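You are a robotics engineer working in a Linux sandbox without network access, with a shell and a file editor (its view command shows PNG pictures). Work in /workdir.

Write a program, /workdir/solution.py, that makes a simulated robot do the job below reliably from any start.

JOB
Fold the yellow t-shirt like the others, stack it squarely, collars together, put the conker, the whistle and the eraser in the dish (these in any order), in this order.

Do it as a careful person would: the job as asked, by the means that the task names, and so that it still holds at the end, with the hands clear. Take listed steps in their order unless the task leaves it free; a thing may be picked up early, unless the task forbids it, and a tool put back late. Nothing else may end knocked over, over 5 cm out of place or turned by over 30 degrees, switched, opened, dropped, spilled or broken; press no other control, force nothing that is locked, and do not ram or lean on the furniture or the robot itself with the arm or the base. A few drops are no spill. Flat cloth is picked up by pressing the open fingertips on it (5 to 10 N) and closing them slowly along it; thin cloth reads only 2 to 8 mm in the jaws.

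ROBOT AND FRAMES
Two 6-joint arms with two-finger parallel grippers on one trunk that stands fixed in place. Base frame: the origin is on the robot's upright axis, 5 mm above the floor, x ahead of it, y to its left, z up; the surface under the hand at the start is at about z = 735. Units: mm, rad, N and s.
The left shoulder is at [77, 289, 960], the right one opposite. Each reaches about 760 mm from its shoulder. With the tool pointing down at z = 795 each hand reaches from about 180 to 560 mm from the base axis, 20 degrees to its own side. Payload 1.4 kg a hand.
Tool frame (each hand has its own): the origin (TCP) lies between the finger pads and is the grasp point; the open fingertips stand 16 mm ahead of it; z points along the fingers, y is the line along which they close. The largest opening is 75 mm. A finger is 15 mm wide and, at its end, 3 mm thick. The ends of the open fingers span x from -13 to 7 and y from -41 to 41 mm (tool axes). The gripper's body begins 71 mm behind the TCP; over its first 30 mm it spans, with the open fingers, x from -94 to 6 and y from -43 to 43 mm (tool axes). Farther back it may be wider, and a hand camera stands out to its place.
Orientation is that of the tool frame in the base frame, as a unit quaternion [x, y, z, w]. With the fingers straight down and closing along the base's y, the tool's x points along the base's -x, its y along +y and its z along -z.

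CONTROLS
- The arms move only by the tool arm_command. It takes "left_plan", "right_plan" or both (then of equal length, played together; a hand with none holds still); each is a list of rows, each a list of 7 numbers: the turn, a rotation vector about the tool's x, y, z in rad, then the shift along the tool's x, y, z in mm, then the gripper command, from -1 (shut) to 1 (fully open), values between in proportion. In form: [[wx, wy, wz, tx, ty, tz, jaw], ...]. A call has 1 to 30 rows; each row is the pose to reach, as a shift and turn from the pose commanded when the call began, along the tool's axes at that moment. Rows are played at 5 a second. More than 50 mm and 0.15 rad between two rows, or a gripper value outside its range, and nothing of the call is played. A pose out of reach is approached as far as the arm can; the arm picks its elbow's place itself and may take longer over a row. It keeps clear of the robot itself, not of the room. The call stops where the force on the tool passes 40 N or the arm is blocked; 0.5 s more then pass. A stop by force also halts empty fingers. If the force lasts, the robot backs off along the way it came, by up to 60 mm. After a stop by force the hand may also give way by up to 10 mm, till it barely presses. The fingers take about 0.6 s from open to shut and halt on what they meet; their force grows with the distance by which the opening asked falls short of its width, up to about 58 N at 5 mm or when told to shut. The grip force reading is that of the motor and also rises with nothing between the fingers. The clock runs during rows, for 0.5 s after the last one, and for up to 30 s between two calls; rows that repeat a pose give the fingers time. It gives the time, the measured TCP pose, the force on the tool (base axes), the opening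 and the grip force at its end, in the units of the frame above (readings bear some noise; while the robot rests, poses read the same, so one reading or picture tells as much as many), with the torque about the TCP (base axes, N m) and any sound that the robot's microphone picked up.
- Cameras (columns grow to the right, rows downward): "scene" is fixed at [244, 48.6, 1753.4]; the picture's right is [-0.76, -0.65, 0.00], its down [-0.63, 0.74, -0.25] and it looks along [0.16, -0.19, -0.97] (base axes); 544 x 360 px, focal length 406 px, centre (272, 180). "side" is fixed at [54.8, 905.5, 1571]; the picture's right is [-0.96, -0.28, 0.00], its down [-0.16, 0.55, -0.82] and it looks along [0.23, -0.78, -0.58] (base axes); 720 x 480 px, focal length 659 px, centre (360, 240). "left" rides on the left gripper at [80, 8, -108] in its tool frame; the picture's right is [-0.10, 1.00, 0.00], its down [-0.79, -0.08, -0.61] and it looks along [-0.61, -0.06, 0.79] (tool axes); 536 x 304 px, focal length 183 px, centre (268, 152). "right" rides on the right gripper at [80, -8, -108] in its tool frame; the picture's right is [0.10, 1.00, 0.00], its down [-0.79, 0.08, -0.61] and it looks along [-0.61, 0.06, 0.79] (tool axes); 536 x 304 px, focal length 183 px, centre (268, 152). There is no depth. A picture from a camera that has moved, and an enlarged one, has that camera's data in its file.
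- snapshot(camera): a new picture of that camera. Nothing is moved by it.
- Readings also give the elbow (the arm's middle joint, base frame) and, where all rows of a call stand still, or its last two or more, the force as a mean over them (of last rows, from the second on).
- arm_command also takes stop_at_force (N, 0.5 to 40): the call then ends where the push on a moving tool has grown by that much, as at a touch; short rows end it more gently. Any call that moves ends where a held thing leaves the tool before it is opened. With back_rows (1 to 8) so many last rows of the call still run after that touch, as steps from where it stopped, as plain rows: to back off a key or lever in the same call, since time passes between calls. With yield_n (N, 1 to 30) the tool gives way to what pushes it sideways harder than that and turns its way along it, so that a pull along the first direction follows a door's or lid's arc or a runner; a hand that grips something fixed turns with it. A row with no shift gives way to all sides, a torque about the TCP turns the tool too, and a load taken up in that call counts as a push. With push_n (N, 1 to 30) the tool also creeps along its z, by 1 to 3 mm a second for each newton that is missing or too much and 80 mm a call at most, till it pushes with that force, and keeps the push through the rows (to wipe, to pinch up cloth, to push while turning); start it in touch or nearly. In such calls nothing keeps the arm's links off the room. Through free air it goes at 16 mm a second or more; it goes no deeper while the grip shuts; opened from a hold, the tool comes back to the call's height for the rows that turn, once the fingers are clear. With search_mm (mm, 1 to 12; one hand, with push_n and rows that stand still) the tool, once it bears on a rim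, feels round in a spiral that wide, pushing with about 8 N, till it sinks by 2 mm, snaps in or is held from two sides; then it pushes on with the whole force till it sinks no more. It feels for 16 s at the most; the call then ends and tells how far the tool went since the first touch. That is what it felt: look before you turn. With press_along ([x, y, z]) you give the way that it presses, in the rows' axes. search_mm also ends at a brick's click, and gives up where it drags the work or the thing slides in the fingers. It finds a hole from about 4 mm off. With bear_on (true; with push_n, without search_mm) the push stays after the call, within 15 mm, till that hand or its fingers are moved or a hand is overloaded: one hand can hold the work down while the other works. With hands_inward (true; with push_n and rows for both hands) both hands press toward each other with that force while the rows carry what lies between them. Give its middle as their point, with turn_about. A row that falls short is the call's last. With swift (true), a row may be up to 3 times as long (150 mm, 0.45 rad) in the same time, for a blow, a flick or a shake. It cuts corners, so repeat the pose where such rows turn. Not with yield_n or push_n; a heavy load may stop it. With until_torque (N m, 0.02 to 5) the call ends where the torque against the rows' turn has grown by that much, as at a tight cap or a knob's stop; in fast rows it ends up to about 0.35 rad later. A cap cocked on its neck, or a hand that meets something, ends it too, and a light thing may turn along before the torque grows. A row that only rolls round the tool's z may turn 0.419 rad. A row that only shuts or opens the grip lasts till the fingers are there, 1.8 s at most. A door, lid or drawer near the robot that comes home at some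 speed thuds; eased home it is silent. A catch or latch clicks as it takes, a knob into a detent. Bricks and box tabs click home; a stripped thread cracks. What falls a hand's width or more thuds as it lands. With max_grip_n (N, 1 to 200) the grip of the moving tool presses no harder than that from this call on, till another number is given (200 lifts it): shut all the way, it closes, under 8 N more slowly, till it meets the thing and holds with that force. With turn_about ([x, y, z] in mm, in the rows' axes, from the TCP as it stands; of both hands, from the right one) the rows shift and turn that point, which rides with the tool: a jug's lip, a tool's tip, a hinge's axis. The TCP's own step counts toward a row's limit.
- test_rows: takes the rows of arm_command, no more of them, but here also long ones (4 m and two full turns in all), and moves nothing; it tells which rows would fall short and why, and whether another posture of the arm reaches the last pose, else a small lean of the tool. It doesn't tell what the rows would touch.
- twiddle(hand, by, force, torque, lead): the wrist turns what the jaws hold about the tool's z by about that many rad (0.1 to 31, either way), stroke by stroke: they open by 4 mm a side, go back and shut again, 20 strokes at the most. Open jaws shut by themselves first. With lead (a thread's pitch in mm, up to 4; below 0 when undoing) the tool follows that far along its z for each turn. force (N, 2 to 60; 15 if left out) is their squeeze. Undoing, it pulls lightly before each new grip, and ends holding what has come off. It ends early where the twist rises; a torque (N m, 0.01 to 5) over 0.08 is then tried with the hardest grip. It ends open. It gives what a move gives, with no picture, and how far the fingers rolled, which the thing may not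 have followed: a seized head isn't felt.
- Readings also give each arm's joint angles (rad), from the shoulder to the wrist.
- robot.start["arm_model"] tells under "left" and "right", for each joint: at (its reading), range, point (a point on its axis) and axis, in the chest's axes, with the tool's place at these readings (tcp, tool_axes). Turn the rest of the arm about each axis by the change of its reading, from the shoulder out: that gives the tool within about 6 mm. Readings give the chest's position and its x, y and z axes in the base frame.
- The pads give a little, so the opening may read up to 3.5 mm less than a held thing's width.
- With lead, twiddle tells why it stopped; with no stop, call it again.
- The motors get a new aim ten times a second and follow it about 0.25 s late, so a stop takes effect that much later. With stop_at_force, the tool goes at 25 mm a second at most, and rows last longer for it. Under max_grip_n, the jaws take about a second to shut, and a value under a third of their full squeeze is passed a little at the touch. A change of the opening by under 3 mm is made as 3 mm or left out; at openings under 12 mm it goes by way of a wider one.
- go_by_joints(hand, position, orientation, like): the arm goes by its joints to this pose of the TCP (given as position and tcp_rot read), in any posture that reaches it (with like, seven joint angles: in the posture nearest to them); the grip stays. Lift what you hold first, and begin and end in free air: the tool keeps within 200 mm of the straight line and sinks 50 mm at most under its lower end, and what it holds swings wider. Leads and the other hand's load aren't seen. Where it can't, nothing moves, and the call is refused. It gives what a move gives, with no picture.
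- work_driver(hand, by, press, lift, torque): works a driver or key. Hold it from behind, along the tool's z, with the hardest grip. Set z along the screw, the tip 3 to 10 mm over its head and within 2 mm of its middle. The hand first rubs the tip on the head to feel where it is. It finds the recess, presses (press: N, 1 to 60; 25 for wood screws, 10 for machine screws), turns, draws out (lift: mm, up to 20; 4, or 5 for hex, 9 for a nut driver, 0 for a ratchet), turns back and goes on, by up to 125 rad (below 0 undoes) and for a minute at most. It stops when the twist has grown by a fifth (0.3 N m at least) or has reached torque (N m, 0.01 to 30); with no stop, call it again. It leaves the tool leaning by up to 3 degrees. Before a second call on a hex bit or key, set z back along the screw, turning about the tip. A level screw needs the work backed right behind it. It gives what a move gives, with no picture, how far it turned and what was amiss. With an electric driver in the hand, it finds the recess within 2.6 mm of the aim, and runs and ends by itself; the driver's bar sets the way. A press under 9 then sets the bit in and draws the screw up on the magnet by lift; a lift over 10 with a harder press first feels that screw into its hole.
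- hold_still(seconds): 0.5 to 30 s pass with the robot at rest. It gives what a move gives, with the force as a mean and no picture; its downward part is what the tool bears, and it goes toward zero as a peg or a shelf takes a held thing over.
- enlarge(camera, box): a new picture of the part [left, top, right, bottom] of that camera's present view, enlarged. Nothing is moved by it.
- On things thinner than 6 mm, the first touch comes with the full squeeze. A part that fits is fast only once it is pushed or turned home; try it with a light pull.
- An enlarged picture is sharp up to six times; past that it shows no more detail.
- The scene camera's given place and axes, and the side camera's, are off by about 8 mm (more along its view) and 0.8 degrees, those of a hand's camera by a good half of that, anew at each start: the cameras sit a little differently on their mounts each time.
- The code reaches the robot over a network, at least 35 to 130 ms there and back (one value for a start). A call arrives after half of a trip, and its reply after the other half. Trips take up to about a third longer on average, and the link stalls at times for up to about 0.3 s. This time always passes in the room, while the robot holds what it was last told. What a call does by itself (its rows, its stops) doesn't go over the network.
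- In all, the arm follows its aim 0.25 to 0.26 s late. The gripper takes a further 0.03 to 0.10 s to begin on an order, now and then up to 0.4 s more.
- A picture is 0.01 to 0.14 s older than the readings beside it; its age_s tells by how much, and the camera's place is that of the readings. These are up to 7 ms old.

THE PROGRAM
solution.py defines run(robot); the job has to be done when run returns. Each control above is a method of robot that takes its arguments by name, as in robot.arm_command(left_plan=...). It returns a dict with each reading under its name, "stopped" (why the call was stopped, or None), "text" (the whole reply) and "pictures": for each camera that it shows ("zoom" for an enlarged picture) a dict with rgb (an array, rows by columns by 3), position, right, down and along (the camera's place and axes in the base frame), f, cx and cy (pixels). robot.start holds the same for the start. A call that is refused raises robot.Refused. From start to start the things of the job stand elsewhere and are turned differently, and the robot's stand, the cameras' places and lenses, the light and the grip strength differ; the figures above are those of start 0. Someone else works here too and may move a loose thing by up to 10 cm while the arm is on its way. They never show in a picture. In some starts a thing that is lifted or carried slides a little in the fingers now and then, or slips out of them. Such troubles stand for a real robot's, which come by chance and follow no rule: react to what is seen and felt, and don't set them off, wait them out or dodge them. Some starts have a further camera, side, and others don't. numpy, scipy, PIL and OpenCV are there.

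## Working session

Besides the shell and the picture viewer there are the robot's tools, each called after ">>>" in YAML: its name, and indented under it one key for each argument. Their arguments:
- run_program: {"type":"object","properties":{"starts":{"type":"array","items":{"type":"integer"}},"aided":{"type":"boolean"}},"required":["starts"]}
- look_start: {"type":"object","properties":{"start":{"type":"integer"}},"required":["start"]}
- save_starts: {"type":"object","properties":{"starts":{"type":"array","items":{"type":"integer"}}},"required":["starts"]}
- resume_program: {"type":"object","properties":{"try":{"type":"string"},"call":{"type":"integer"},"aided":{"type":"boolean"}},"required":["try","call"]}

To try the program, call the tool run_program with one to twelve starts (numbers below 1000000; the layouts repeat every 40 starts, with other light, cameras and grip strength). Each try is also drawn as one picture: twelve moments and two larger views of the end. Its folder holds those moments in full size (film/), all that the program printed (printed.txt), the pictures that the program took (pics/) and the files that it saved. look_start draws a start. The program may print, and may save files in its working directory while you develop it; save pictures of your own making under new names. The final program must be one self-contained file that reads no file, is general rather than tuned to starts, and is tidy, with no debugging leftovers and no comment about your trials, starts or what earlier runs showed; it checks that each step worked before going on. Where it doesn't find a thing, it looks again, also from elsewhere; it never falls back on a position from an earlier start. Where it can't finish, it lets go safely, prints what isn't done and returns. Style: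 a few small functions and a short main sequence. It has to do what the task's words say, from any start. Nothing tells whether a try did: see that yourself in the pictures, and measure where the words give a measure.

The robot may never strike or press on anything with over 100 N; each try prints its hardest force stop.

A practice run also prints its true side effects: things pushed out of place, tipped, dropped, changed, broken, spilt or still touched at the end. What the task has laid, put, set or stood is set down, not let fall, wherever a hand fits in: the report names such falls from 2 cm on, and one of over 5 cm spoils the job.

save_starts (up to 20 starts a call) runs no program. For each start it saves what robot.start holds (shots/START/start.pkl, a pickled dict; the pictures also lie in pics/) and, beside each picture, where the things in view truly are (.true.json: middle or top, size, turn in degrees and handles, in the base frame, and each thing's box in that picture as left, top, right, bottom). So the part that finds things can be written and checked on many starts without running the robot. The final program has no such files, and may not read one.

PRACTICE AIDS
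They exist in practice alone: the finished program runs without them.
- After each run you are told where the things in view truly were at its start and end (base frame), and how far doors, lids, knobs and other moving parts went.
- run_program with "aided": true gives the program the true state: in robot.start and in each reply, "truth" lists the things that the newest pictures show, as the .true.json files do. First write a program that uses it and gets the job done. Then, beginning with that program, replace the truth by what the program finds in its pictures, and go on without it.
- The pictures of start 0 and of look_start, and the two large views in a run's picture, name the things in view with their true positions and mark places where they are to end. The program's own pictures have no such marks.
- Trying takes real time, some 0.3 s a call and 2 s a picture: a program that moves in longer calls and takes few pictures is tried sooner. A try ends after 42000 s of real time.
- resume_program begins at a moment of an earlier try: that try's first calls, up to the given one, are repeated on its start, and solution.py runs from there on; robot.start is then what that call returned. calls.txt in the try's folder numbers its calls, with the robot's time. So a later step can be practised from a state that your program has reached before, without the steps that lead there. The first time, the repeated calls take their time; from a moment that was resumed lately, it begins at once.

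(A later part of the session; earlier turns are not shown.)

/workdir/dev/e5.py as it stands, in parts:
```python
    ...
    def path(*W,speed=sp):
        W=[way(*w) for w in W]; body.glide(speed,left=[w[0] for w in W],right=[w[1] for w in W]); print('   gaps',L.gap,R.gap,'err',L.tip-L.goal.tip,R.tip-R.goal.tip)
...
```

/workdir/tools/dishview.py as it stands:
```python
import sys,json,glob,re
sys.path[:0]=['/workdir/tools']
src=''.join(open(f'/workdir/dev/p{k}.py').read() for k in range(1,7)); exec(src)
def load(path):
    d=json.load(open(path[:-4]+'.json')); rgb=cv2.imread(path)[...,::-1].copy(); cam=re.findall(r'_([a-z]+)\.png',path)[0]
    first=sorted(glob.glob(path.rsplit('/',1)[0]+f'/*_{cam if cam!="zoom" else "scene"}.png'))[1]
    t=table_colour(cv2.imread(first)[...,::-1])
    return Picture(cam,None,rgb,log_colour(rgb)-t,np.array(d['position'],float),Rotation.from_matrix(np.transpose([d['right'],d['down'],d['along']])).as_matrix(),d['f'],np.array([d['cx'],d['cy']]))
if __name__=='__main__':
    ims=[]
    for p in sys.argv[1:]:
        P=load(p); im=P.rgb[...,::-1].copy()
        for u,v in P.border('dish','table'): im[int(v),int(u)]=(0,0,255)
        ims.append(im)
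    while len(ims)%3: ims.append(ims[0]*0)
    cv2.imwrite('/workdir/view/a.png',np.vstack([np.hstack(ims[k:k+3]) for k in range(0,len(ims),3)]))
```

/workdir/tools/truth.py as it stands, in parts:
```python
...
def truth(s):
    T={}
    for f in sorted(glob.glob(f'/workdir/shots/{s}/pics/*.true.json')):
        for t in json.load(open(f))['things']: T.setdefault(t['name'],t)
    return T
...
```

```bash
cd /workdir && python3 tools/fin.py 074; ls shots | wc -l; cat tools/truth.py; python3 - <<'E'
import sys,glob,re; sys.path.insert(0,'tools')
from truth import truth
import numpy as np
L={}
for d in sorted(glob.glob('shots/*'),key=lambda d:int(d.split('/')[1])):
    n=int(d.split('/')[1]); t=truth(n).get('yellow t-shirt'); c=np.array(t['own_corners']); o=(c[0]+c[1])/2; v=np.array(t['neck'])-o
    L.setdefault(n%40,[]).append((n,int(o[0]),int(o[1]),int(o[2]),round(np.degrees(np.arctan2(v[1],v[0])))))
for k,v in sorted(L.items()): print(k,v)
E
```

```text
801 edges off [ -3. -17.] [-5.  5.] size [219. 203.] green [221. 181.]
802 edges off [ 8. -8.] [5. 4.] size [220. 193.] green [222. 181.]
803 edges off [-12.   1.] [-4.  8.] size [228. 185.] green [220. 179.]
804 edges off [ 2. -6.] [4. 7.] size [222. 192.] green [220. 179.]
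806 edges off [  3. -10.] [1. 9.] size [221. 203.] green [223. 183.]
807 edges off [-132.  201.] [ 13. 218.] size [371. 207.] green [227. 190.]
808 edges off [ 2. -3.] [-5. -1.] size [218. 187.] green [224. 185.]
809 edges off [ 2. -5.] [8. 5.] size [223. 186.] green [217. 177.]
810 edges off [0. 2.] [0. 4.] size [220. 181.] green [220. 180.]
812 edges off [-23.   8.] [-2. -1.] size [242. 172.] green [221. 180.]
814 edges off [  3. -11.] [ 4. -1.] size [226. 193.] green [225. 182.]
815 edges off [-1. -5.] [-3.  7.] size [219. 194.] green [220. 182.]
138
import json,glob,sys,numpy as np,pickle
def truth(s):
    T={}
    for f in sorted(glob.glob(f'/workdir/shots/{s}/pics/*.true.json')):
        for t in json.load(open(f))['things']: T.setdefault(t['name'],t)
    return T
def start(s): return pickle.load(open(f'/workdir/shots/{s}/start.pkl','rb'))
if __name__=='__main__':
  for s in map(int,sys.argv[1:]):
    T=truth(s); d=start(s)
    print('==',s,d['left_position'],d['right_position'],d['chest position'],{c:(list(map(float,p['position'])),p['f'],p['rgb'].shape) for c,p in d['pictures'].items() if c in('scene','side')})
    for n,t in T.items():
        print('  ',{k:v for k,v in t.items() if k not in('box','corners','tilt')})
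0 [(0, 295, 246, 737, -10), (120, 295, 246, 750, -10), (160, 295, 246, 745, -10), (200, 295, 246, 737, -10)]
1 [(1, 388, 251, 735, -6), (41, 388, 251, 745, -6), (121, 388, 251, 736, -6), (161, 388, 251, 741, -6), (201, 388, 251, 746, -6)]
2 [(2, 355, 283, 749, -2), (42, 355, 282, 736, -2), (82, 355, 282, 747, -2), (122, 355, 283, 747, -2), (162, 355, 282, 741, -2), (202, 355, 282, 738, -2)]
3 [(3, 314, 261, 746, -3), (123, 314, 261, 735, -3), (163, 314, 261, 735, -3), (203, 314, 261, 746, -3)]
4 [(4, 314, 348, 742, -4), (124, 314, 348, 740, -4), (164, 314, 348, 738, -4), (204, 314, 348, 746, -4)]
5 [(5, 344, 240, 744, -3), (125, 344, 240, 735, -3), (165, 344, 240, 738, -3), (205, 344, 240, 743, -3)]
6 [(6, 286, 420, 738, 3), (46, 286, 420, 741, 3), (126, 286, 420, 743, 3), (166, 286, 420, 739, 3)]
7 [(7, 361, 218, 737, -7), (127, 361, 218, 734, -7), (167, 361, 218, 740, -7), (207, 361, 218, 745, -7)]
8 [(8, 274, 292, 750, 1), (128, 274, 292, 748, 1), (168, 274, 292, 734, 1), (208, 274, 292, 732, 1)]
9 [(9, 239, 309, 735, -4), (49, 239, 309, 748, -4), (89, 239, 309, 739, -4), (129, 238, 309, 734, -4), (169, 238, 309, 747, -4), (209, 239, 309, 732, -4), (249, 239, 309, 745, -4), (289, 238, 309, 740, -4), (329, 238, 309, 733, -4), (369, 239, 309, 749, -4), (409, 238, 309, 746, -4), (449, 238, 309, 747, -4), (489, 238, 309, 736, -4)]
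10 [(10, 345, 264, 733, -4), (130, 345, 264, 750, -4), (170, 345, 264, 745, -4), (210, 345, 264, 738, -4)]
11 [(11, 263, 294, 737, 3), (131, 263, 294, 741, 3), (171, 263, 294, 735, 3), (211, 263, 295, 742, 3)]
12 [(12, 252, 227, 741, -6), (52, 252, 227, 738, -6), (132, 252, 227, 738, -6), (172, 252, 227, 750, -6), (212, 252, 227, 750, -6)]
13 [(13, 318, 295, 738, -5), (133, 318, 295, 742, -5), (173, 318, 295, 740, -5), (213, 368, 293, 750, -5)]
14 [(14, 250, 208, 734, -9), (54, 250, 208, 737, -9), (134, 250, 208, 740, -9), (174, 250, 208, 733, -9), (214, 250, 208, 744, -9), (254, 250, 208, 736, -9), (294, 250, 208, 734, -9)]
15 [(15, 321, 380, 743, -7), (135, 321, 380, 734, -7), (175, 321, 380, 748, -7), (215, 321, 380, 745, -7)]
16 [(16, 308, 271, 750, -11), (136, 308, 271, 733, -11), (176, 308, 271, 741, -11), (216, 308, 271, 741, -11)]
17 [(17, 346, 254, 750, -8), (137, 296, 257, 733, -8), (177, 296, 257, 734, -8), (217, 296, 257, 734, -8)]
18 [(18, 293, 262, 738, 2), (138, 293, 262, 739, 2), (178, 293, 262, 745, 2), (218, 188, 301, 751, 3)]
19 [(19, 254, 401, 744, 5), (59, 254, 401, 747, 5), (99, 254, 401, 734, 5), (139, 254, 401, 733, 5), (179, 254, 401, 742, 5), (219, 254, 401, 750, 5)]
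20 [(20, 228, 292, 746, 5)]
21 [(21, 332, 364, 735, -4)]
22 [(22, 311, 240, 741, -1)]
23 [(23, 330, 352, 742, -5)]
24 [(24, 248, 420, 746, 2)]
25 [(25, 266, 263, 735, -2)]
26 [(26, 380, 321, 746, -11)]
27 [(27, 318, 222, 732, -9)]
28 [(28, 360, 266, 735, -6)]
29 [(29, 421, 223, 734, -7), (749, 421, 223, 741, -7)]
30 [(30, 349, 305, 734, -9)]
31 [(31, 302, 354, 740, -7)]
32 [(32, 322, 379, 737, -2)]
33 [(33, 294, 198, 743, -1)]
34 [(34, 210, 232, 735, -1)]
35 [(35, 358, 280, 750, -1)]
36 [(36, 348, 285, 736, 2)]
37 [(37, 324, 409, 746, -1)]
38 [(38, 330, 318, 739, -9)]
39 [(39, 168, 82, 747, 41), (79, 329, 287, 739, -4), (119, 169, 82, 747, 41), (159, 329, 287, 744, -4), (199, 329, 287, 734, -4), (239, 329, 287, 738, -4), (279, 329, 287, 739, -4), (319, 329, 287, 745, -4), (359, 329, 287, 745, -4), (399, 169, 82, 748, 41), (439, 329, 287, 744, -4), (479, 169, 82, 749, 41), (519, 169, 82, 749, 41), (559, 329, 287, 747, -4), (599, 329, 287, 735, -4), (639, 329, 287, 733, -4), (679, 329, 287, 736, -4), (759, 169, 82, 750, 41), (799, 329, 287, 743, -4), (839, 329, 287, 742, -4)]
```

View /workdir/view/a.png

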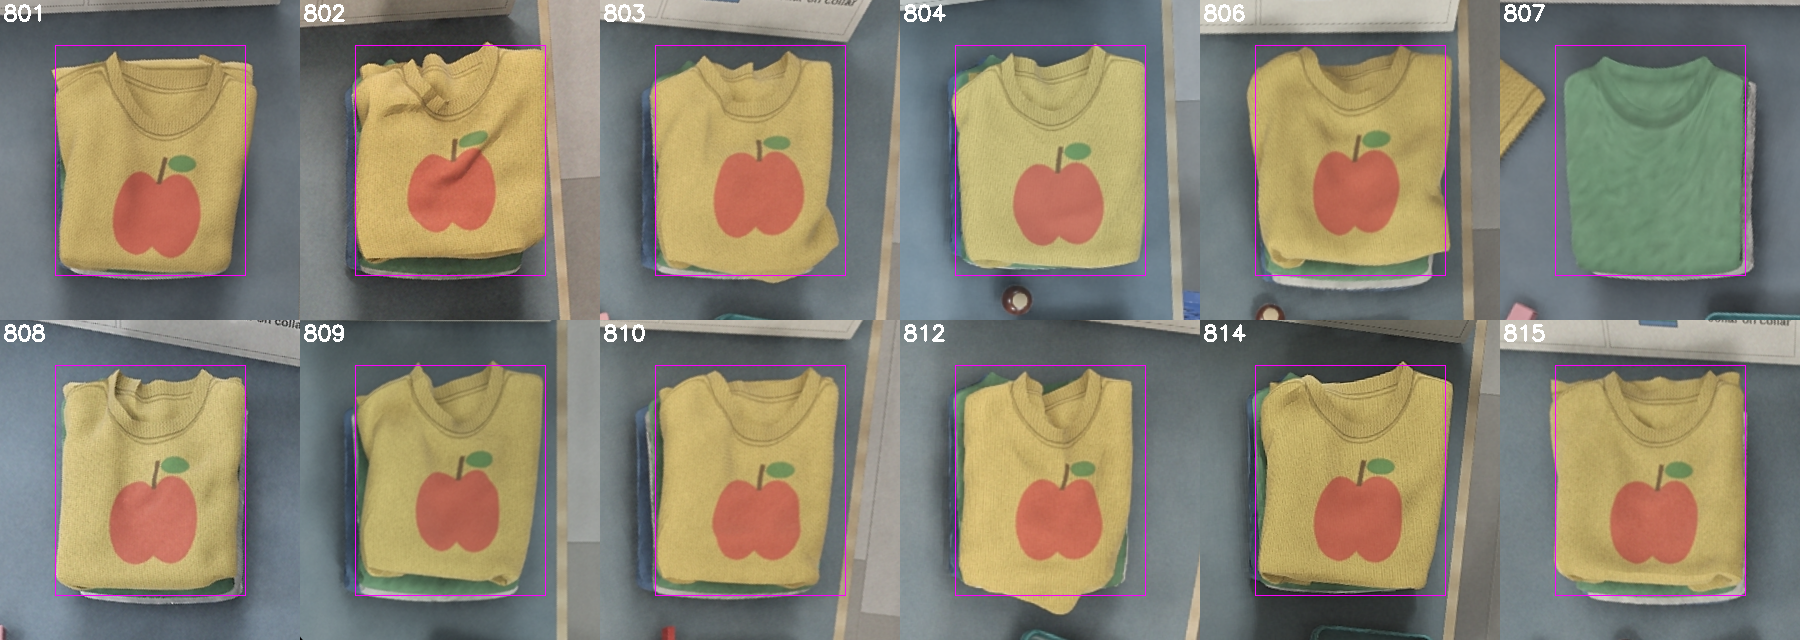

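View /workdir/runs/074_start807/film.png

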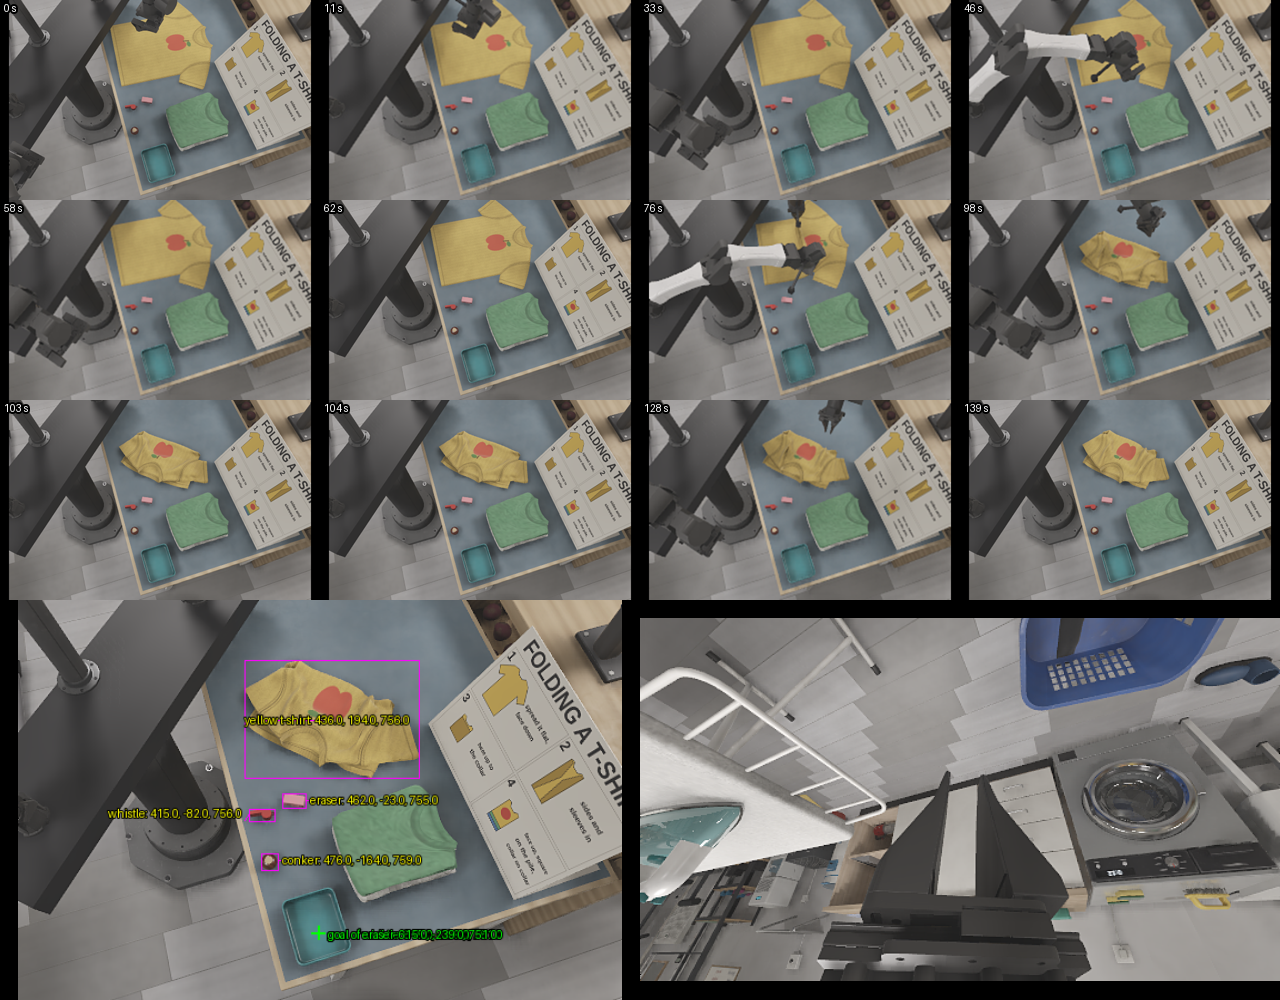

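```bash
cd /workdir && md5sum solution.py final_f.py && wc -l solution.py && ls runs | tail -30
```

```text
79fa10af561f43dce7e00897a2767302  solution.py
79fa10af561f43dce7e00897a2767302  final_f.py
1294 solution.py
072_start18
072_start26
072_start27
072_start34
072_start37
072_start5
073_start760
073_start765
073_start771
073_start773
073_start778
073_start781
073_start786
073_start792
073_start794
073_start797
073_start827
073_start829
074_start801
074_start802
074_start803
074_start804
074_start806
074_start807
074_start808
074_start809
074_start810
074_start812
074_start814
074_start815
```

```bash
cd /workdir && cat solution.py | sed -n 1,620p
```

```text
"""Fold the yellow t-shirt, stack it on the pile, then put the three small things in the dish.

Units are mm, N and s; headings and tilts are in degrees. A hand's place is that of its fingertips.
"""
import re
from collections import namedtuple
from contextlib import contextmanager, suppress
from itertools import chain, product

import cv2
import numpy as np
from scipy.spatial import cKDTree
from scipy.spatial.transform import Rotation


class Trouble(Exception):
    """A step could not be done."""


# ---------------------------------------------------------------- arms

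HANDS = ("left", "right")
SIDE = {"left": 1, "right": -1}
MOUNT = {hand: np.array([60.0, 300.0 * side, 960.0]) for hand, side in SIDE.items()}
UP = np.array([0.0, 0.0, 1.0])
TIP = np.array([4.0, 0.0, 16.0])  # the fingertips, from the TCP in the tool's axes
BOOM = np.array([76.0, 0.0, -124.0])  # the hand's camera, from the fingertips
OPEN = 75.0
EMPTY, THIN = 0.8, 4.0  # shut jaws read more than this with cloth, and with a small thing, in them
EASY_STRETCH, FULL_STRETCH = 560.0, 775.0  # from the mount: with the fingers down, and with them level
JOINT_MIN = np.array([-2.5, -1.5, 0.5, -1.5, 0.08, -2.02])
JOINT_MAX = np.array([2.5, 2.0, 3.0, 1.5, 3.06, 2.02])
JOINT_LAG = np.radians([0.22, 0.9, 0.58, 0.62, 0.48, 0.4])  # friction makes a joint trail by this
JOINT_SPREAD = np.radians([1.0, 1.0, 1.0, 3.5, 3.5, 3.5])  # how far a joint may be off its reading
JOINT_STIFFNESS = np.array([80e3, 80e3, 80e3, 10e3, 10e3, 10e3])  # N mm / rad

Pose = namedtuple("Pose", "tip axes jaw press", defaults=(None, 0.0))


def unit(vector):
    return vector / np.linalg.norm(vector)


def distance(one, other):
    return np.linalg.norm(one - other, axis=-1)


def turn(vector):
    return Rotation.from_rotvec(vector).as_matrix()


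def turn_of(matrix):
    return Rotation.from_matrix(matrix).as_rotvec()


def level(heading):
    return np.array([np.cos(np.radians(heading)), np.sin(np.radians(heading)), 0.0])


def heading_of(vector):
    return np.degrees(np.arctan2(vector[1], vector[0]))


def tool_axes(heading, tilt=0.0):
    """Fingers down, leaning by tilt toward heading, and closing across it."""
    return turn(UP * np.radians(heading)) @ turn([0, -np.radians(tilt), 0]) @ np.diag([-1.0, 1.0, -1.0])


def forward(hand, joints):
    """The fingertips, the tool's axes and the Jacobian at these six joint angles."""
    side = SIDE[hand]
    links = [(0, 0, 0), (20, 0, 0), (0, 0, 264), (245, 0, 60), (74, 0, 0), (0, 0, 0)]
    hinges = np.array([(0, 0, -side), (0, 1, 0), (0, 1, 0), (0, 1, 0), (0, 0, side), (-side, 0, 0)])
    place, frame, places, pins = MOUNT[hand], np.eye(3), [], []
    for link, hinge, angle in zip(links, hinges, joints - np.pi / 2 * np.array([0, 0, 1, 0, 1, 0])):
        place = place + frame @ link
        places.append(place)
        pins.append(frame @ hinge)
        frame = frame @ turn(hinge * angle)
    axes = frame @ [[0, 0, 1], [0, 1, 0], [-1, 0, 0]]
    tip = place + axes @ (TIP + [44, 0, 166.3])
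    return tip, axes, np.vstack([np.cross(pins, tip - np.array(places)).T, np.transpose(pins)])


def inverse(hand, tip, axes):
    """The joint angles for a pose; one out of reach gives angles outside the joints' ranges."""
    wrist = tip - axes @ (TIP + [44, 0, 166.3]) - MOUNT[hand]
    out, fingers = unit(wrist * [1, 1, 0]), axes[:, 2]
    swivel = np.arcsin(np.clip(fingers @ np.cross(UP, out), -1, 1))
    pitch = (np.arctan2(fingers @ out, fingers[2]) + 1) % (2 * np.pi) - 1
    ahead, above = wrist @ out - 20 - 74 * np.sin(pitch), wrist[2] - 74 * np.cos(pitch)
    upper, fore = 264.0, 252.2
    bend = np.arccos(np.clip((ahead**2 + above**2 - upper**2 - fore**2) / (2 * upper * fore), -1, 1))
    shoulder = np.arctan2(ahead, above) - np.arctan2(fore * np.sin(bend), upper + fore * np.cos(bend))
    elbow = bend + np.arctan2(60, 245)
    unrolled = np.cos(pitch) * out - np.sin(pitch) * UP
    roll = np.arctan2(np.cross(unrolled, axes[:, 0]) @ fingers, unrolled @ axes[:, 0])
    side = SIDE[hand]
    return np.array([-side * np.arctan2(out[1], out[0]), shoulder, elbow, pitch - shoulder - elbow,
                     np.pi / 2 + side * swivel, -side * roll])


class Arm:
    """One arm: where it is sent, and how far its joints and the arm as a whole are off their readings."""

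    def __init__(self, hand, readings):
        self.hand = hand
        self.offsets, self.shift = np.zeros(6), np.zeros(3)
        self.lag = np.zeros(6)
        self.jaw = readings[hand + "_finger_gap"]
        self.read(readings)
        self.halt()

    def halt(self):
        self.command, self.joints, self.press = (self.tcp, self.tcp_axes), self.measured, 0.0

    def read(self, readings):
        self.measured = np.delete(readings[self.hand + "_joint angles"], 2)
        self.tcp = np.array(readings[self.hand + "_position"], float)
        self.tcp_axes = Rotation.from_quat(readings[self.hand + "_tcp_rot"]).as_matrix()
        self.gap = readings[self.hand + "_finger_gap"]

    def shift_at(self, joints):
        """The arm's shift, which fades as the arm stretches: it never amounts to over 0.17 rad in a joint."""
        jacobian = forward(self.hand, np.clip(joints, JOINT_MIN, JOINT_MAX))[2]
        return self.shift / max(np.abs(np.linalg.solve(jacobian, np.r_[self.shift, 0, 0, 0])).max() / 0.17, 1)

    def placed(self, joints):
        """Where the fingertips and the tool's axes truly are at these readings."""
        tip, axes, _ = forward(self.hand, joints + self.offsets)
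        return tip + self.shift_at(joints), axes

    @property
    def goal(self):
        return Pose(*self.placed(self.joints), self.jaw, self.press)

    @property
    def tip(self):
        return self.placed(self.measured)[0]

    def bearing(self, point):
        return heading_of(point - MOUNT[self.hand])

    def stretch(self, point):
        return distance(point[..., :2], MOUNT[self.hand][:2])

    def solve(self, tip, axes):
        shift = self.shift
        for _ in range(8):
            joints = inverse(self.hand, tip - shift, axes) - self.offsets
            was, shift = shift, self.shift_at(joints)
            if distance(was, shift) < 0.2:
                break
        return joints

    def reaches(self, tip, axes, spare=0.05):
        joints = self.solve(tip, axes)
        return bool(np.all(joints > JOINT_MIN + spare) and np.all(joints < JOINT_MAX - spare))

    def leaned(self, tip, axes, jaw=None, by=0):
        """The pose with the tool leaned outward by an angle, or as near to that as the reach allows."""
        for angle in sorted(range(-60, 102, 2), key=lambda angle: abs(angle - by)):
            leaning = turn(level(self.bearing(tip) - 90) * np.radians(angle)) @ axes
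            if self.reaches(tip, leaning, 0.08):
                return Pose(tip, leaning, jaw)
        raise Trouble(f"the {self.hand} hand cannot reach {np.round(tip)}")

    def above(self, pose, height):
        return self.leaned(pose.tip + height * UP, pose.axes, pose.jaw)

    def landing(self, pose):
        """The last poses on the way down to a pose, close together so that it is reached gently."""
        return [self.above(pose, height) for height in (14, 8, 3)]

    def straight(self, start, end, count):
        """Steps (six joints, jaw, press) along a straight line."""
        twist, steps = turn_of(end.axes @ start.axes.T), []
        for part in np.arange(1, count + 1) / count:
            tip, jaw, press = (start[k] + part * (end[k] - start[k]) for k in (0, 2, 3))
            axes = turn(part * twist) @ start.axes
            if not self.reaches(tip, axes, 0.0):
                axes = self.leaned(tip, axes).axes
            steps.append(np.r_[self.solve(tip, axes), jaw, press])
        return steps

    def commands(self, steps):
        """For each step the TCP pose to command, which makes up for friction and adds the press."""
        joints, lag, commands = self.joints, self.lag, []
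        for step in steps:
            lag = np.clip(lag + np.clip((step[:6] - joints) / 0.006, -1, 1), -1, 1)
            joints = step[:6]
            give = -forward(self.hand, joints)[2][2] * step[7] / JOINT_STIFFNESS
            aim = np.clip(joints + lag * JOINT_LAG + give, JOINT_MIN, JOINT_MAX)
            tip, axes, _ = forward(self.hand, aim)
            commands.append((tip - axes @ TIP, axes, lag, step))
        return commands

    def rows(self, commands):
        origin, frame = self.command
        return [np.r_[turn_of(frame.T @ axes), frame.T @ (tcp - origin),
                      np.clip(2 * step[6] / OPEN - 1, -1, 1)].tolist() for tcp, axes, _, step in commands]

    def sent(self, command):
        *self.command, self.lag, step = command
        self.joints, self.jaw, self.press = step[:6], step[6], step[7]


def subdivided(arms, steps):
    """The arms' commands for their joint steps, with any step halved that is too long for one row."""
    steps = [[np.r_[arm.joints, arm.jaw, arm.press], *own] for arm, own in zip(arms, steps)]
    for _ in range(8):
        commands = [arm.commands(own[1:]) for arm, own in zip(arms, steps)]
        too_long = {k for arm, own in zip(arms, commands) for k, (a, b) in enumerate(zip([arm.command] + own, own))
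                    if distance(a[0], b[0]) > 48 or np.linalg.norm(turn_of(b[1] @ a[1].T)) > 0.14}
        if not too_long:
            break
        for k, own in product(sorted(too_long, reverse=True), steps):
            own.insert(k + 1, (own[k] + own[k + 1]) / 2)
    return commands


class Body:
    """Both arms, moved together."""

    def __init__(self, robot):
        self.robot = robot
        self.arms = {hand: Arm(hand, robot.start) for hand in HANDS}
        self.left, self.right = self.arms.values()

    def read(self, readings):
        for arm in self.arms.values():
            arm.read(readings)

    def glide(self, speed=120.0, **paths):
        """Move each named hand straight through its poses (one, or a list), in step with the other."""
        paths = {hand: path if isinstance(path, list) else [path] for hand, path in paths.items()}
        last = {hand: self.arms[hand].goal for hand in paths}
        steps = {hand: [] for hand in paths}
        for poses in zip(*paths.values()):
            ends = {hand: pose if pose.jaw is not None else pose._replace(jaw=last[hand].jaw)
                    for hand, pose in zip(paths, poses)}
            seconds = max(max(np.linalg.norm(end.tip - last[hand].tip) / speed, abs(end.press - last[hand].press) / 12,
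                              np.linalg.norm(turn_of(end.axes @ last[hand].axes.T)) / 0.6)
                          for hand, end in ends.items())
            for hand, end in ends.items():
                steps[hand] += self.arms[hand].straight(last[hand], end, int(5 * seconds) + 1)
            last = ends
        self.play(steps)

    def follow(self, speed, *pairs):
        """Move both hands through pairs of poses."""
        self.glide(speed, **{hand: [pair[hand] for pair in pairs] for hand in HANDS})

    def swing(self, **poses):
        """Move each named hand to a pose by its joints, through free air."""
        spans = {}
        for hand, pose in poses.items():
            arm = self.arms[hand]
            if np.linalg.norm(arm.tip - arm.goal.tip) > 25:
                self.regain(arm)
            jaw = arm.jaw if pose.jaw is None else pose.jaw
            spans[hand] = np.r_[arm.joints, arm.jaw, 0], np.r_[arm.solve(pose.tip, pose.axes), jaw, 0]
        count = max(int(np.abs(end - start)[:6].max() / 0.1) + 1 for start, end in spans.values())
        self.play({hand: np.linspace(*span, count + 1)[1:] for hand, span in spans.items()})

    def play(self, steps):
        """Play each named hand's joint steps, in as many calls as it takes."""
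        arms, steps = [self.arms[hand] for hand in steps], list(steps.values())
        while len(steps[0]):
            commands = subdivided(arms, steps)
            played = self.send(arms, [own[:30] for own in commands])
            steps = [[step for *_, step in own[played:]] for own in commands]

    def send(self, arms, commands):
        """Make one call, and tell how many rows it played: a row that falls short is its last."""
        reply = self.robot.arm_command(**{arm.hand + "_plan": arm.rows(own) for arm, own in zip(arms, commands)})
        self.read(reply)
        short_rows = re.findall(r"row (\d+)", " ".join(str(reply[key]) for key in reply if "out of reach" in key))
        played = max(map(int, short_rows), default=len(commands[0]))
        for arm, own in zip(arms, commands):
            arm.sent(own[played - 1])
            if reply["stopped"]:
                arm.halt()
        if reply["stopped"]:
            raise Trouble(f"a move {reply['stopped']}")
        if short_rows:
            missing = max(distance(arm.tip, arm.goal.tip) for arm in arms)
            for arm in arms:
                self.regain(arm)
            if missing > 40:
                raise Trouble("a hand fell short of its goal")
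        return played

    def regain(self, arm):
        """Give an arm whose commanded pose is in doubt a known one again: the pose that it is in."""
        with suppress(self.robot.Refused):
            reply = self.robot.go_by_joints(hand=arm.hand, position=arm.tcp.tolist(),
                                            orientation=Rotation.from_matrix(arm.tcp_axes).as_quat().tolist(),
                                            like=np.insert(arm.measured, 2, 0).tolist())
            arm.halt()
            self.read(reply)


# ---------------------------------------------------------------- pictures

class Frame(namedtuple("Frame", "origin heading")):
    """A level frame: along its heading, to the left of it, and up."""

    def at(self, along, left, up=0.0):
        return self.world([along, left, up])

    def world(self, points):
        return self.origin + points @ turn(UP * np.radians(self.heading)).T

    def local(self, points):
        return (points - self.origin) @ turn(UP * np.radians(self.heading))

    def toward(self, other, count):
        """Evenly spaced frames from this one to the other."""
        return list(map(Frame, *(np.linspace(first, last, count) for first, last in zip(self, other))))


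Blob = namedtuple("Blob", "frame length width points core")
RING = np.array([level(heading) for heading in range(0, 360, 10)])

# Tests on log(red / green), log(blue / green) and log(green), each taken against the table top's.
COLOURS = {
    "table": lambda r, b, v: (abs(r) < 0.055) & (abs(b) < 0.06),
    "ground": lambda r, b, v: COLOURS["table"](r, b, v) | (abs(r - 0.1) < 0.1) & (v > -0.1),
    "yellow": lambda r, b, v: (abs(r - 0.21) < 0.13) & (b < -0.33),
    "print": lambda r, b, v: (r > 0.5) & (b < -0.12),
    "green": lambda r, b, v: (r < -0.03) & (r > -0.3) & (b < -0.15),
    "dish": lambda r, b, v: (r < -0.13) & (abs(b + 0.03) < 0.09),
    "warm": lambda r, b, v: (r > 0.24 + np.clip(v, -0.8, 0) / 20) & (b > -0.3),
< truncated lines 335-347 >
...ep, 0.5]
    return np.unique(np.round(points / cell), axis=0) * cell


def log_colour(rgb):
    red, green, blue = np.log(cv2.GaussianBlur(np.float32(rgb), (0, 0), 0.8) + 2).transpose(2, 0, 1)
    return np.dstack([red - green, blue - green, green])


def table_colour(rgb):
    """The table top's colour in this camera, told from the greys by its distance to the shirt's yellow."""
    colour = log_colour(rgb).reshape(-1, 3)
    r, b, _ = colour.T
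    yellow = (b < -0.29) & (abs(r - 0.1) < 0.12)
    expected = np.median(r[yellow]) - 0.2 if yellow.sum() > 300 else -0.1
    table = (abs(r - expected) < 0.06) & (abs(b - 0.05) < 0.1)
    return np.median(colour[table], axis=0) if table.sum() > 300 else np.array([-0.1, 0.05, 4.9])


class Picture(namedtuple("Picture", "camera joints rgb colour position axes focal centre")):
    """A picture and its camera; the columns of axes are the picture's right, down and depth."""

    def mask(self, name):
        return COLOURS[name](*self.colour.transpose(2, 0, 1))

    def moved(self, error):
        return self._replace(position=self.position + self.axes @ error[:3], axes=self.axes @ turn(error[3:]))

    def project(self, points):
        seen = (points - self.position) @ self.axes
        return self.centre + self.focal * seen[..., :2] / np.maximum(seen[..., 2:], 1e-3)

    def cast(self, pixels, height):
        """The points at this height that show at the pixels."""
        rays = np.c_[(pixels - self.centre) / self.focal, np.ones(len(pixels))] @ self.axes.T
        return self.position + rays * (height - self.position[2]) / np.minimum(rays[:, 2:], -1e-3)

    def sample(self, image, points):
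        """The image's values at a grid of points; zero where they are out of view."""
        pixels = np.float32(np.clip(self.project(points) - 0.5, -9, 9999))
        return cv2.remap(np.float32(image), pixels, None, cv2.INTER_LINEAR)

    def blobs(self, name, height):
        """The patches of a colour, as they would lie at this height, the largest first."""
        mask, table = np.uint8(shrunk(grown(self.mask(name), 1), 1)), self.mask("table")
        patches, _ = cv2.findContours(mask, cv2.RETR_EXTERNAL, cv2.CHAIN_APPROX_NONE)
        for patch in sorted(patches, key=cv2.contourArea, reverse=True)[:40]:
            hull = cv2.fillConvexPoly(np.zeros_like(mask), cv2.convexHull(patch), 1)
            inside = cv2.drawContours(hull & ~table, [patch], 0, 1, -1)
            points = self.cast(np.argwhere(inside)[:, ::-1] + 0.5, height)
            depth = cv2.distanceTransform(inside, cv2.DIST_L2, 5)[inside > 0]
            middle, (length, width), angle = cv2.minAreaRect(np.float32(points[:, :2]))
            heading = (angle + 90 * (length < width) + 90) % 180 - 90
            yield Blob(Frame(np.r_[middle, height], heading), max(length, width), min(length, width),
                       points, np.average(points, axis=0, weights=depth**4))

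    def border(self, inner, outer):
        """Pixels, to a fraction, where the colour is halfway between two neighbouring regions."""
        image = cv2.GaussianBlur(np.float32(self.rgb), (0, 0), 0.7)
        masks = [shrunk(self.mask(name), 1) for name in (inner, outer)]
        one, other = (cv2.GaussianBlur(image * mask[..., None], (0, 0), 2)
                      / (cv2.GaussianBlur(np.float32(mask), (0, 0), 2)[..., None] + 1e-9) for mask in masks)
        side = ((image - (one + other) / 2) * (one - other)).sum(-1)
        near = (grown(masks[0], 5) & grown(masks[1], 5))[:-1, :-1]
        here, found = side[:-1, :-1], []
        for beside, step in ((side[:-1, 1:], (1, 0)), (side[1:, :-1], (0, 1))):
            crossing = near & (here * beside < 0)
            part = here[crossing] / (here - beside)[crossing]
            found.append(np.argwhere(crossing)[:, ::-1] + 0.5 + np.outer(part, step))
        return np.vstack(found)


class Eyes:
    """Takes pictures, and corrects their cameras' places by what has been learnt of their errors."""

    def __init__(self, body):
        self.body = body
        self.errors = {camera: np.zeros(6) for camera in ("scene", *HANDS)}
        self.table = {}

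    def take(self, camera, box=None):
        robot, arm = self.body.robot, self.body.arms.get(camera)
        data = (robot.enlarge(camera=camera, box=box)["pictures"]["zoom"] if box
                else robot.snapshot(camera=camera)["pictures"][camera])
        if camera not in self.table:
            self.table[camera] = table_colour(data["rgb"])
        axes = Rotation.from_matrix(np.transpose([data["right"], data["down"], data["along"]])).as_matrix()
        return Picture(camera, arm and arm.measured, data["rgb"], log_colour(data["rgb"]) - self.table[camera],
                       np.array(data["position"], float), axes, data["f"], np.array([data["cx"], data["cy"]]))

    def corrected(self, picture):
        if picture.camera in HANDS:
            read_tip, read_axes, _ = forward(picture.camera, picture.joints)
            tip, axes = self.body.arms[picture.camera].placed(picture.joints)
            twist = axes @ read_axes.T
            picture = picture._replace(position=tip + twist @ (picture.position - read_tip), axes=twist @ picture.axes)
        return picture.moved(self.errors[picture.camera])

    def look(self, camera, box=None):
        return self.corrected(self.take(camera, box))

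    def close_up(self, point, reach):
        """An enlarged picture from the scene camera of what lies within reach of a point."""
        wide = self.look("scene")
        pixels = np.clip(wide.project(point + reach * RING), 0, wide.rgb.shape[1::-1])
        return self.look("scene", np.int32([*pixels.min(axis=0), *pixels.max(axis=0)]).tolist())


class Chart:
    """A level grid round a frame's origin, on which pictures are laid out as seen from above."""

    def __init__(self, frame, reach_along, reach_left, step):
        self.frame, self.step, self.corner = frame, step, -np.array([reach_along, reach_left])
        along, left = np.meshgrid(np.arange(-reach_along, reach_along, step), np.arange(-reach_left, reach_left, step))
        self.points = frame.world(np.dstack([along, left, np.zeros_like(along)]))

    def share(self, picture, name):
        return picture.sample(picture.mask(name), self.points)

    def cells(self, points):
        cells = (self.frame.local(points)[..., :2] - self.corner) / self.step
        return np.int32(np.clip(cells, 0, np.array(self.points.shape[1::-1]) - 1))

    def places(self, cells):
        """The base-frame points of cells given as (column, row)."""
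        flat = self.corner + np.reshape(cells, (-1, 2)) * self.step
        return self.frame.world(np.c_[flat, np.zeros(len(flat))])


# ---------------------------------------------------------------- the spread shirt as a gauge

def mirrored(half):
    return np.vstack([half, np.array(half)[::-1] * [1, -1]])


def dotted(outline, height):
    corners = np.c_[outline, np.full(len(outline), height)]
    return np.vstack([np.linspace(a, b, int(np.linalg.norm(b - a)) + 1, endpoint=False)
                      for a, b in zip(corners, np.roll(corners, -1, axis=0))])


# The shirt's pattern from the middle of its hem: toward the collar, and to the left.
SHIRT = mirrored([(0, 166.5), (264, 167), (247.5, 204), (337, 260), (347, 254), (400, 163), (409, 143),
                  (440, 65), (453, 54), (443, 45), (438, 30), (436, 10)])
APPLE = mirrored([(289 + 44.7 * np.sin(a), 18 + 27 * np.cos(a)) for a in np.radians(range(-130, 131, 10))])
SHIRT_LINES = {("yellow", "table"): dotted(SHIRT, 2.5), ("print", "yellow"): dotted(APPLE, 3.5)}
FINGER_ENDS = np.array([[1.5, -38.8, 0], [1.5, 38.8, 0]])  # of the open hand, from the fingertips' middle
TABLE_HEIGHT = 740.0  # roughly


def spot_shirt(pictures):
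    """Roughly where the spread shirt lies, or None."""
    chart = Chart(Frame(np.array([550.0, 200.0, TABLE_HEIGHT]), 0.0), 600, 750, 5.0)
    evidence = np.clip(sum(chart.share(p, "yellow") - chart.share(p, "table") for p in pictures), -1, 1)
    matches = []
    for heading in range(-40, 41, 2):
        hem = Frame(-225 * level(heading), heading)
        outline = np.int32(hem.world(dotted(SHIRT, 0))[:, :2] / chart.step + 70.5)
        inside = cv2.fillPoly(np.zeros((140, 140), np.float32), [outline], 1)
        _, score, _, cell = cv2.minMaxLoc(cv2.matchTemplate(evidence, 2 * inside - grown(inside, 6), cv2.TM_CCORR))
        matches.append((score / inside.sum(), heading, chart.places(np.add(cell, 70))[0] + hem.origin))
    score, heading, origin = max(matches, key=lambda match: match[0])
    return Frame(origin, heading) if score > 0.35 else None


def linearised(function, values):
    result = function(values)
    return result, np.array([function(values + nudge) - result for nudge in 1e-4 * np.eye(len(values))]) / 1e-4


def register(picture, shirt):
    """Where the camera must be for the shirt's lines to fall on those seen: (position, axes, covariance)."""
    lines = [(picture.border(*colours), shirt.world(dots)) for colours, dots in SHIRT_LINES.items()]
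    error, prior = np.zeros(6), np.diag(np.repeat([30.0, 0.1], 3) ** -2)
    for scale in (20, 20, 12, 8, 5, 3, 2, 1, 1, 1):
        camera, normal, gradient = picture.moved(error), prior.copy(), prior @ error
        for seen, dots in lines:
            pixels = camera.project(dots)
            apart, nearest = cKDTree(pixels).query(seen)
            seen, nearest = seen[apart < 4 * scale + 4], nearest[apart < 4 * scale + 4]
            across = (pixels[nearest] - pixels[nearest - 1])[:, ::-1] * [1, -1]
            across /= np.linalg.norm(across, axis=1, keepdims=True) + 1e-9
            matched = dots[nearest]
            miss, slopes = linearised(lambda e: ((picture.moved(e).project(matched) - seen) * across).sum(1), error)
            weighted = slopes * 0.1 / (scale**2 + miss**2)
            normal += weighted @ slopes.T
            gradient += weighted @ miss
        error -= np.linalg.solve(normal, gradient)
    camera = picture.moved(error)
    return shirt.local(camera.position), turn(-UP * np.radians(shirt.heading)) @ camera.axes, np.linalg.inv(normal)


def finger_ends(picture):
    tip, axes, _ = forward(picture.camera, picture.joints)
    return tip + FINGER_ENDS @ axes.T


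def see_finger_ends(pictures):
    """The pixels of the open fingers' ends: the tops of what is dark in all of one hand's pictures."""
    light, found = np.max([picture.rgb[..., 1] for picture in pictures], axis=0), []
    for column, row in np.int32(pictures[0].project(finger_ends(pictures[0]))):
        patch = cv2.resize(light[row - 22:row + 28, column - 22:column + 22], None, fx=4, fy=4)
        dark = np.uint8(patch < 0.6 * np.percentile(patch, 3) + 0.4 * np.median(patch))
        _, labels, sizes, _ = cv2.connectedComponentsWithStats(dark)
        rows, columns = np.nonzero(labels == 1 + np.argmax(sizes[1:, 4]))
        found.append([column - 22 + (columns[rows < rows.min() + 6].mean() + 0.5) / 4, row - 22 + rows.min() / 4])
    return np.array(found)


def error_ahead(arm):
    """How far the TCP is off its reading straight ahead of the mount, where the readings are at their best."""
    read_tip, read_axes = MOUNT[arm.hand] + [320, 0, -100], tool_axes(0)
    tip, axes = arm.placed(inverse(arm.hand, read_tip, read_axes))
    return tip - read_tip - (axes - read_axes) @ TIP


def adjust(eyes, shirt, views):
    """Fit the shirt's place and the arms' and cameras' errors to the registered views."""
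    arms = eyes.body.arms
    play = np.diag(np.repeat([1.5, 0.004], 3) ** 2)
    whiteners = [np.linalg.inv(np.linalg.cholesky(spread + play * (p.camera in HANDS))) for p, _, _, spread in views]
    own = [[view[0] for view in views if view[0].camera == hand] for hand in HANDS]
    fingers = [(pictures[-1], see_finger_ends(pictures)) for pictures in own if len(pictures) > 3]

    def adopt(values):
        eyes.errors = dict(zip(("scene", *HANDS), values[4:22].reshape(3, 6)))
        for arm, own in zip(arms.values(), values[22:].reshape(2, 9)):
            arm.offsets, arm.shift = own[:6], own[6:]
        return Frame(values[:3], np.degrees(values[3]))

    def misfit(values):
        place = adopt(values)
        parts = [[(place.origin[2] - TABLE_HEIGHT) / 12]]
        parts += [error / np.repeat([8, 0.014], 3) * (1 + (camera in HANDS)) for camera, error in eyes.errors.items()]
        parts += [np.r_[arm.offsets / JOINT_SPREAD, error_ahead(arm) / 2] for arm in arms.values()]
        parts += [(p.moved(eyes.errors[p.camera]).project(finger_ends(p)) - seen).ravel() for p, seen in fingers]
        for (picture, position, axes, _), whitener in zip(views, whiteners):
            camera = eyes.corrected(picture)
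            parts.append(whitener @ np.r_[(place.world(position) - camera.position) @ camera.axes,
                                          turn_of(camera.axes.T @ turn(UP * values[3]) @ axes)])
        return np.concatenate(parts)

    guess = np.concatenate([shirt.origin, [np.radians(shirt.heading)], *eyes.errors.values(),
                            *(np.r_[arm.offsets, arm.shift] for arm in arms.values())])
    for tolerance in (30, 5, 3, 3):
        miss, slopes = linearised(misfit, guess)
        weighted = slopes / (1 + (miss / tolerance) ** 2)
        guess = guess - np.linalg.solve(weighted @ slopes.T, weighted @ miss)
    return adopt(guess)


def fit_outline(points, outlines, frame):
    """Shift and turn the frame till its dotted outlines lie on the points: (how many agree, frame)."""
    dots, along = np.vstack(outlines), np.vstack([line - np.roll(line, 1, axis=0) for line in outlines])
    tree, normals = cKDTree(dots[:, :2]), np.cross(along, UP) / np.linalg.norm(along, axis=1, keepdims=True)
    for scale in (30, 30, 20, 12, 8, 5, 3, 3):
        local = frame.local(points)
        apart, nearest = tree.query(local[:, :2])
        miss = ((local - dots[nearest]) * normals[nearest]).sum(1)
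        slopes = np.c_[normals[nearest, :2], np.cross(local, normals[nearest])[:, 2]].T
        weighted = slopes / (1 + (apart / scale) ** 2) ** 2
        ahead, left, angle = np.linalg.solve(weighted @ slopes.T + np.diag([1, 1, 1e4]), weighted @ miss)
        frame = Frame(frame.at(ahead, left), frame.heading + np.degrees(angle))
    return np.sum(apart < 6), frame


def relocate(pictures, lines, frame):
    """Where a pattern lies that is expected near this frame; None if too little of it is seen."""
    points = np.vstack([picture.cast(picture.border(*colours), frame.origin[2] + dots[0, 2])
                        for picture in pictures for colours, dots in lines.items()])
    dots = frame.world(np.vstack(list(lines.values())))
    points = thinned(points[cKDTree(dots).query(points)[0] < 110], 3)
    agreeing, frame = max((fit_outline(points, list(lines.values()), Frame(frame.at(*shift), frame.heading))
                           for shift in product((0, -60, 60), repeat=2)), key=lambda fit: fit[0])
```

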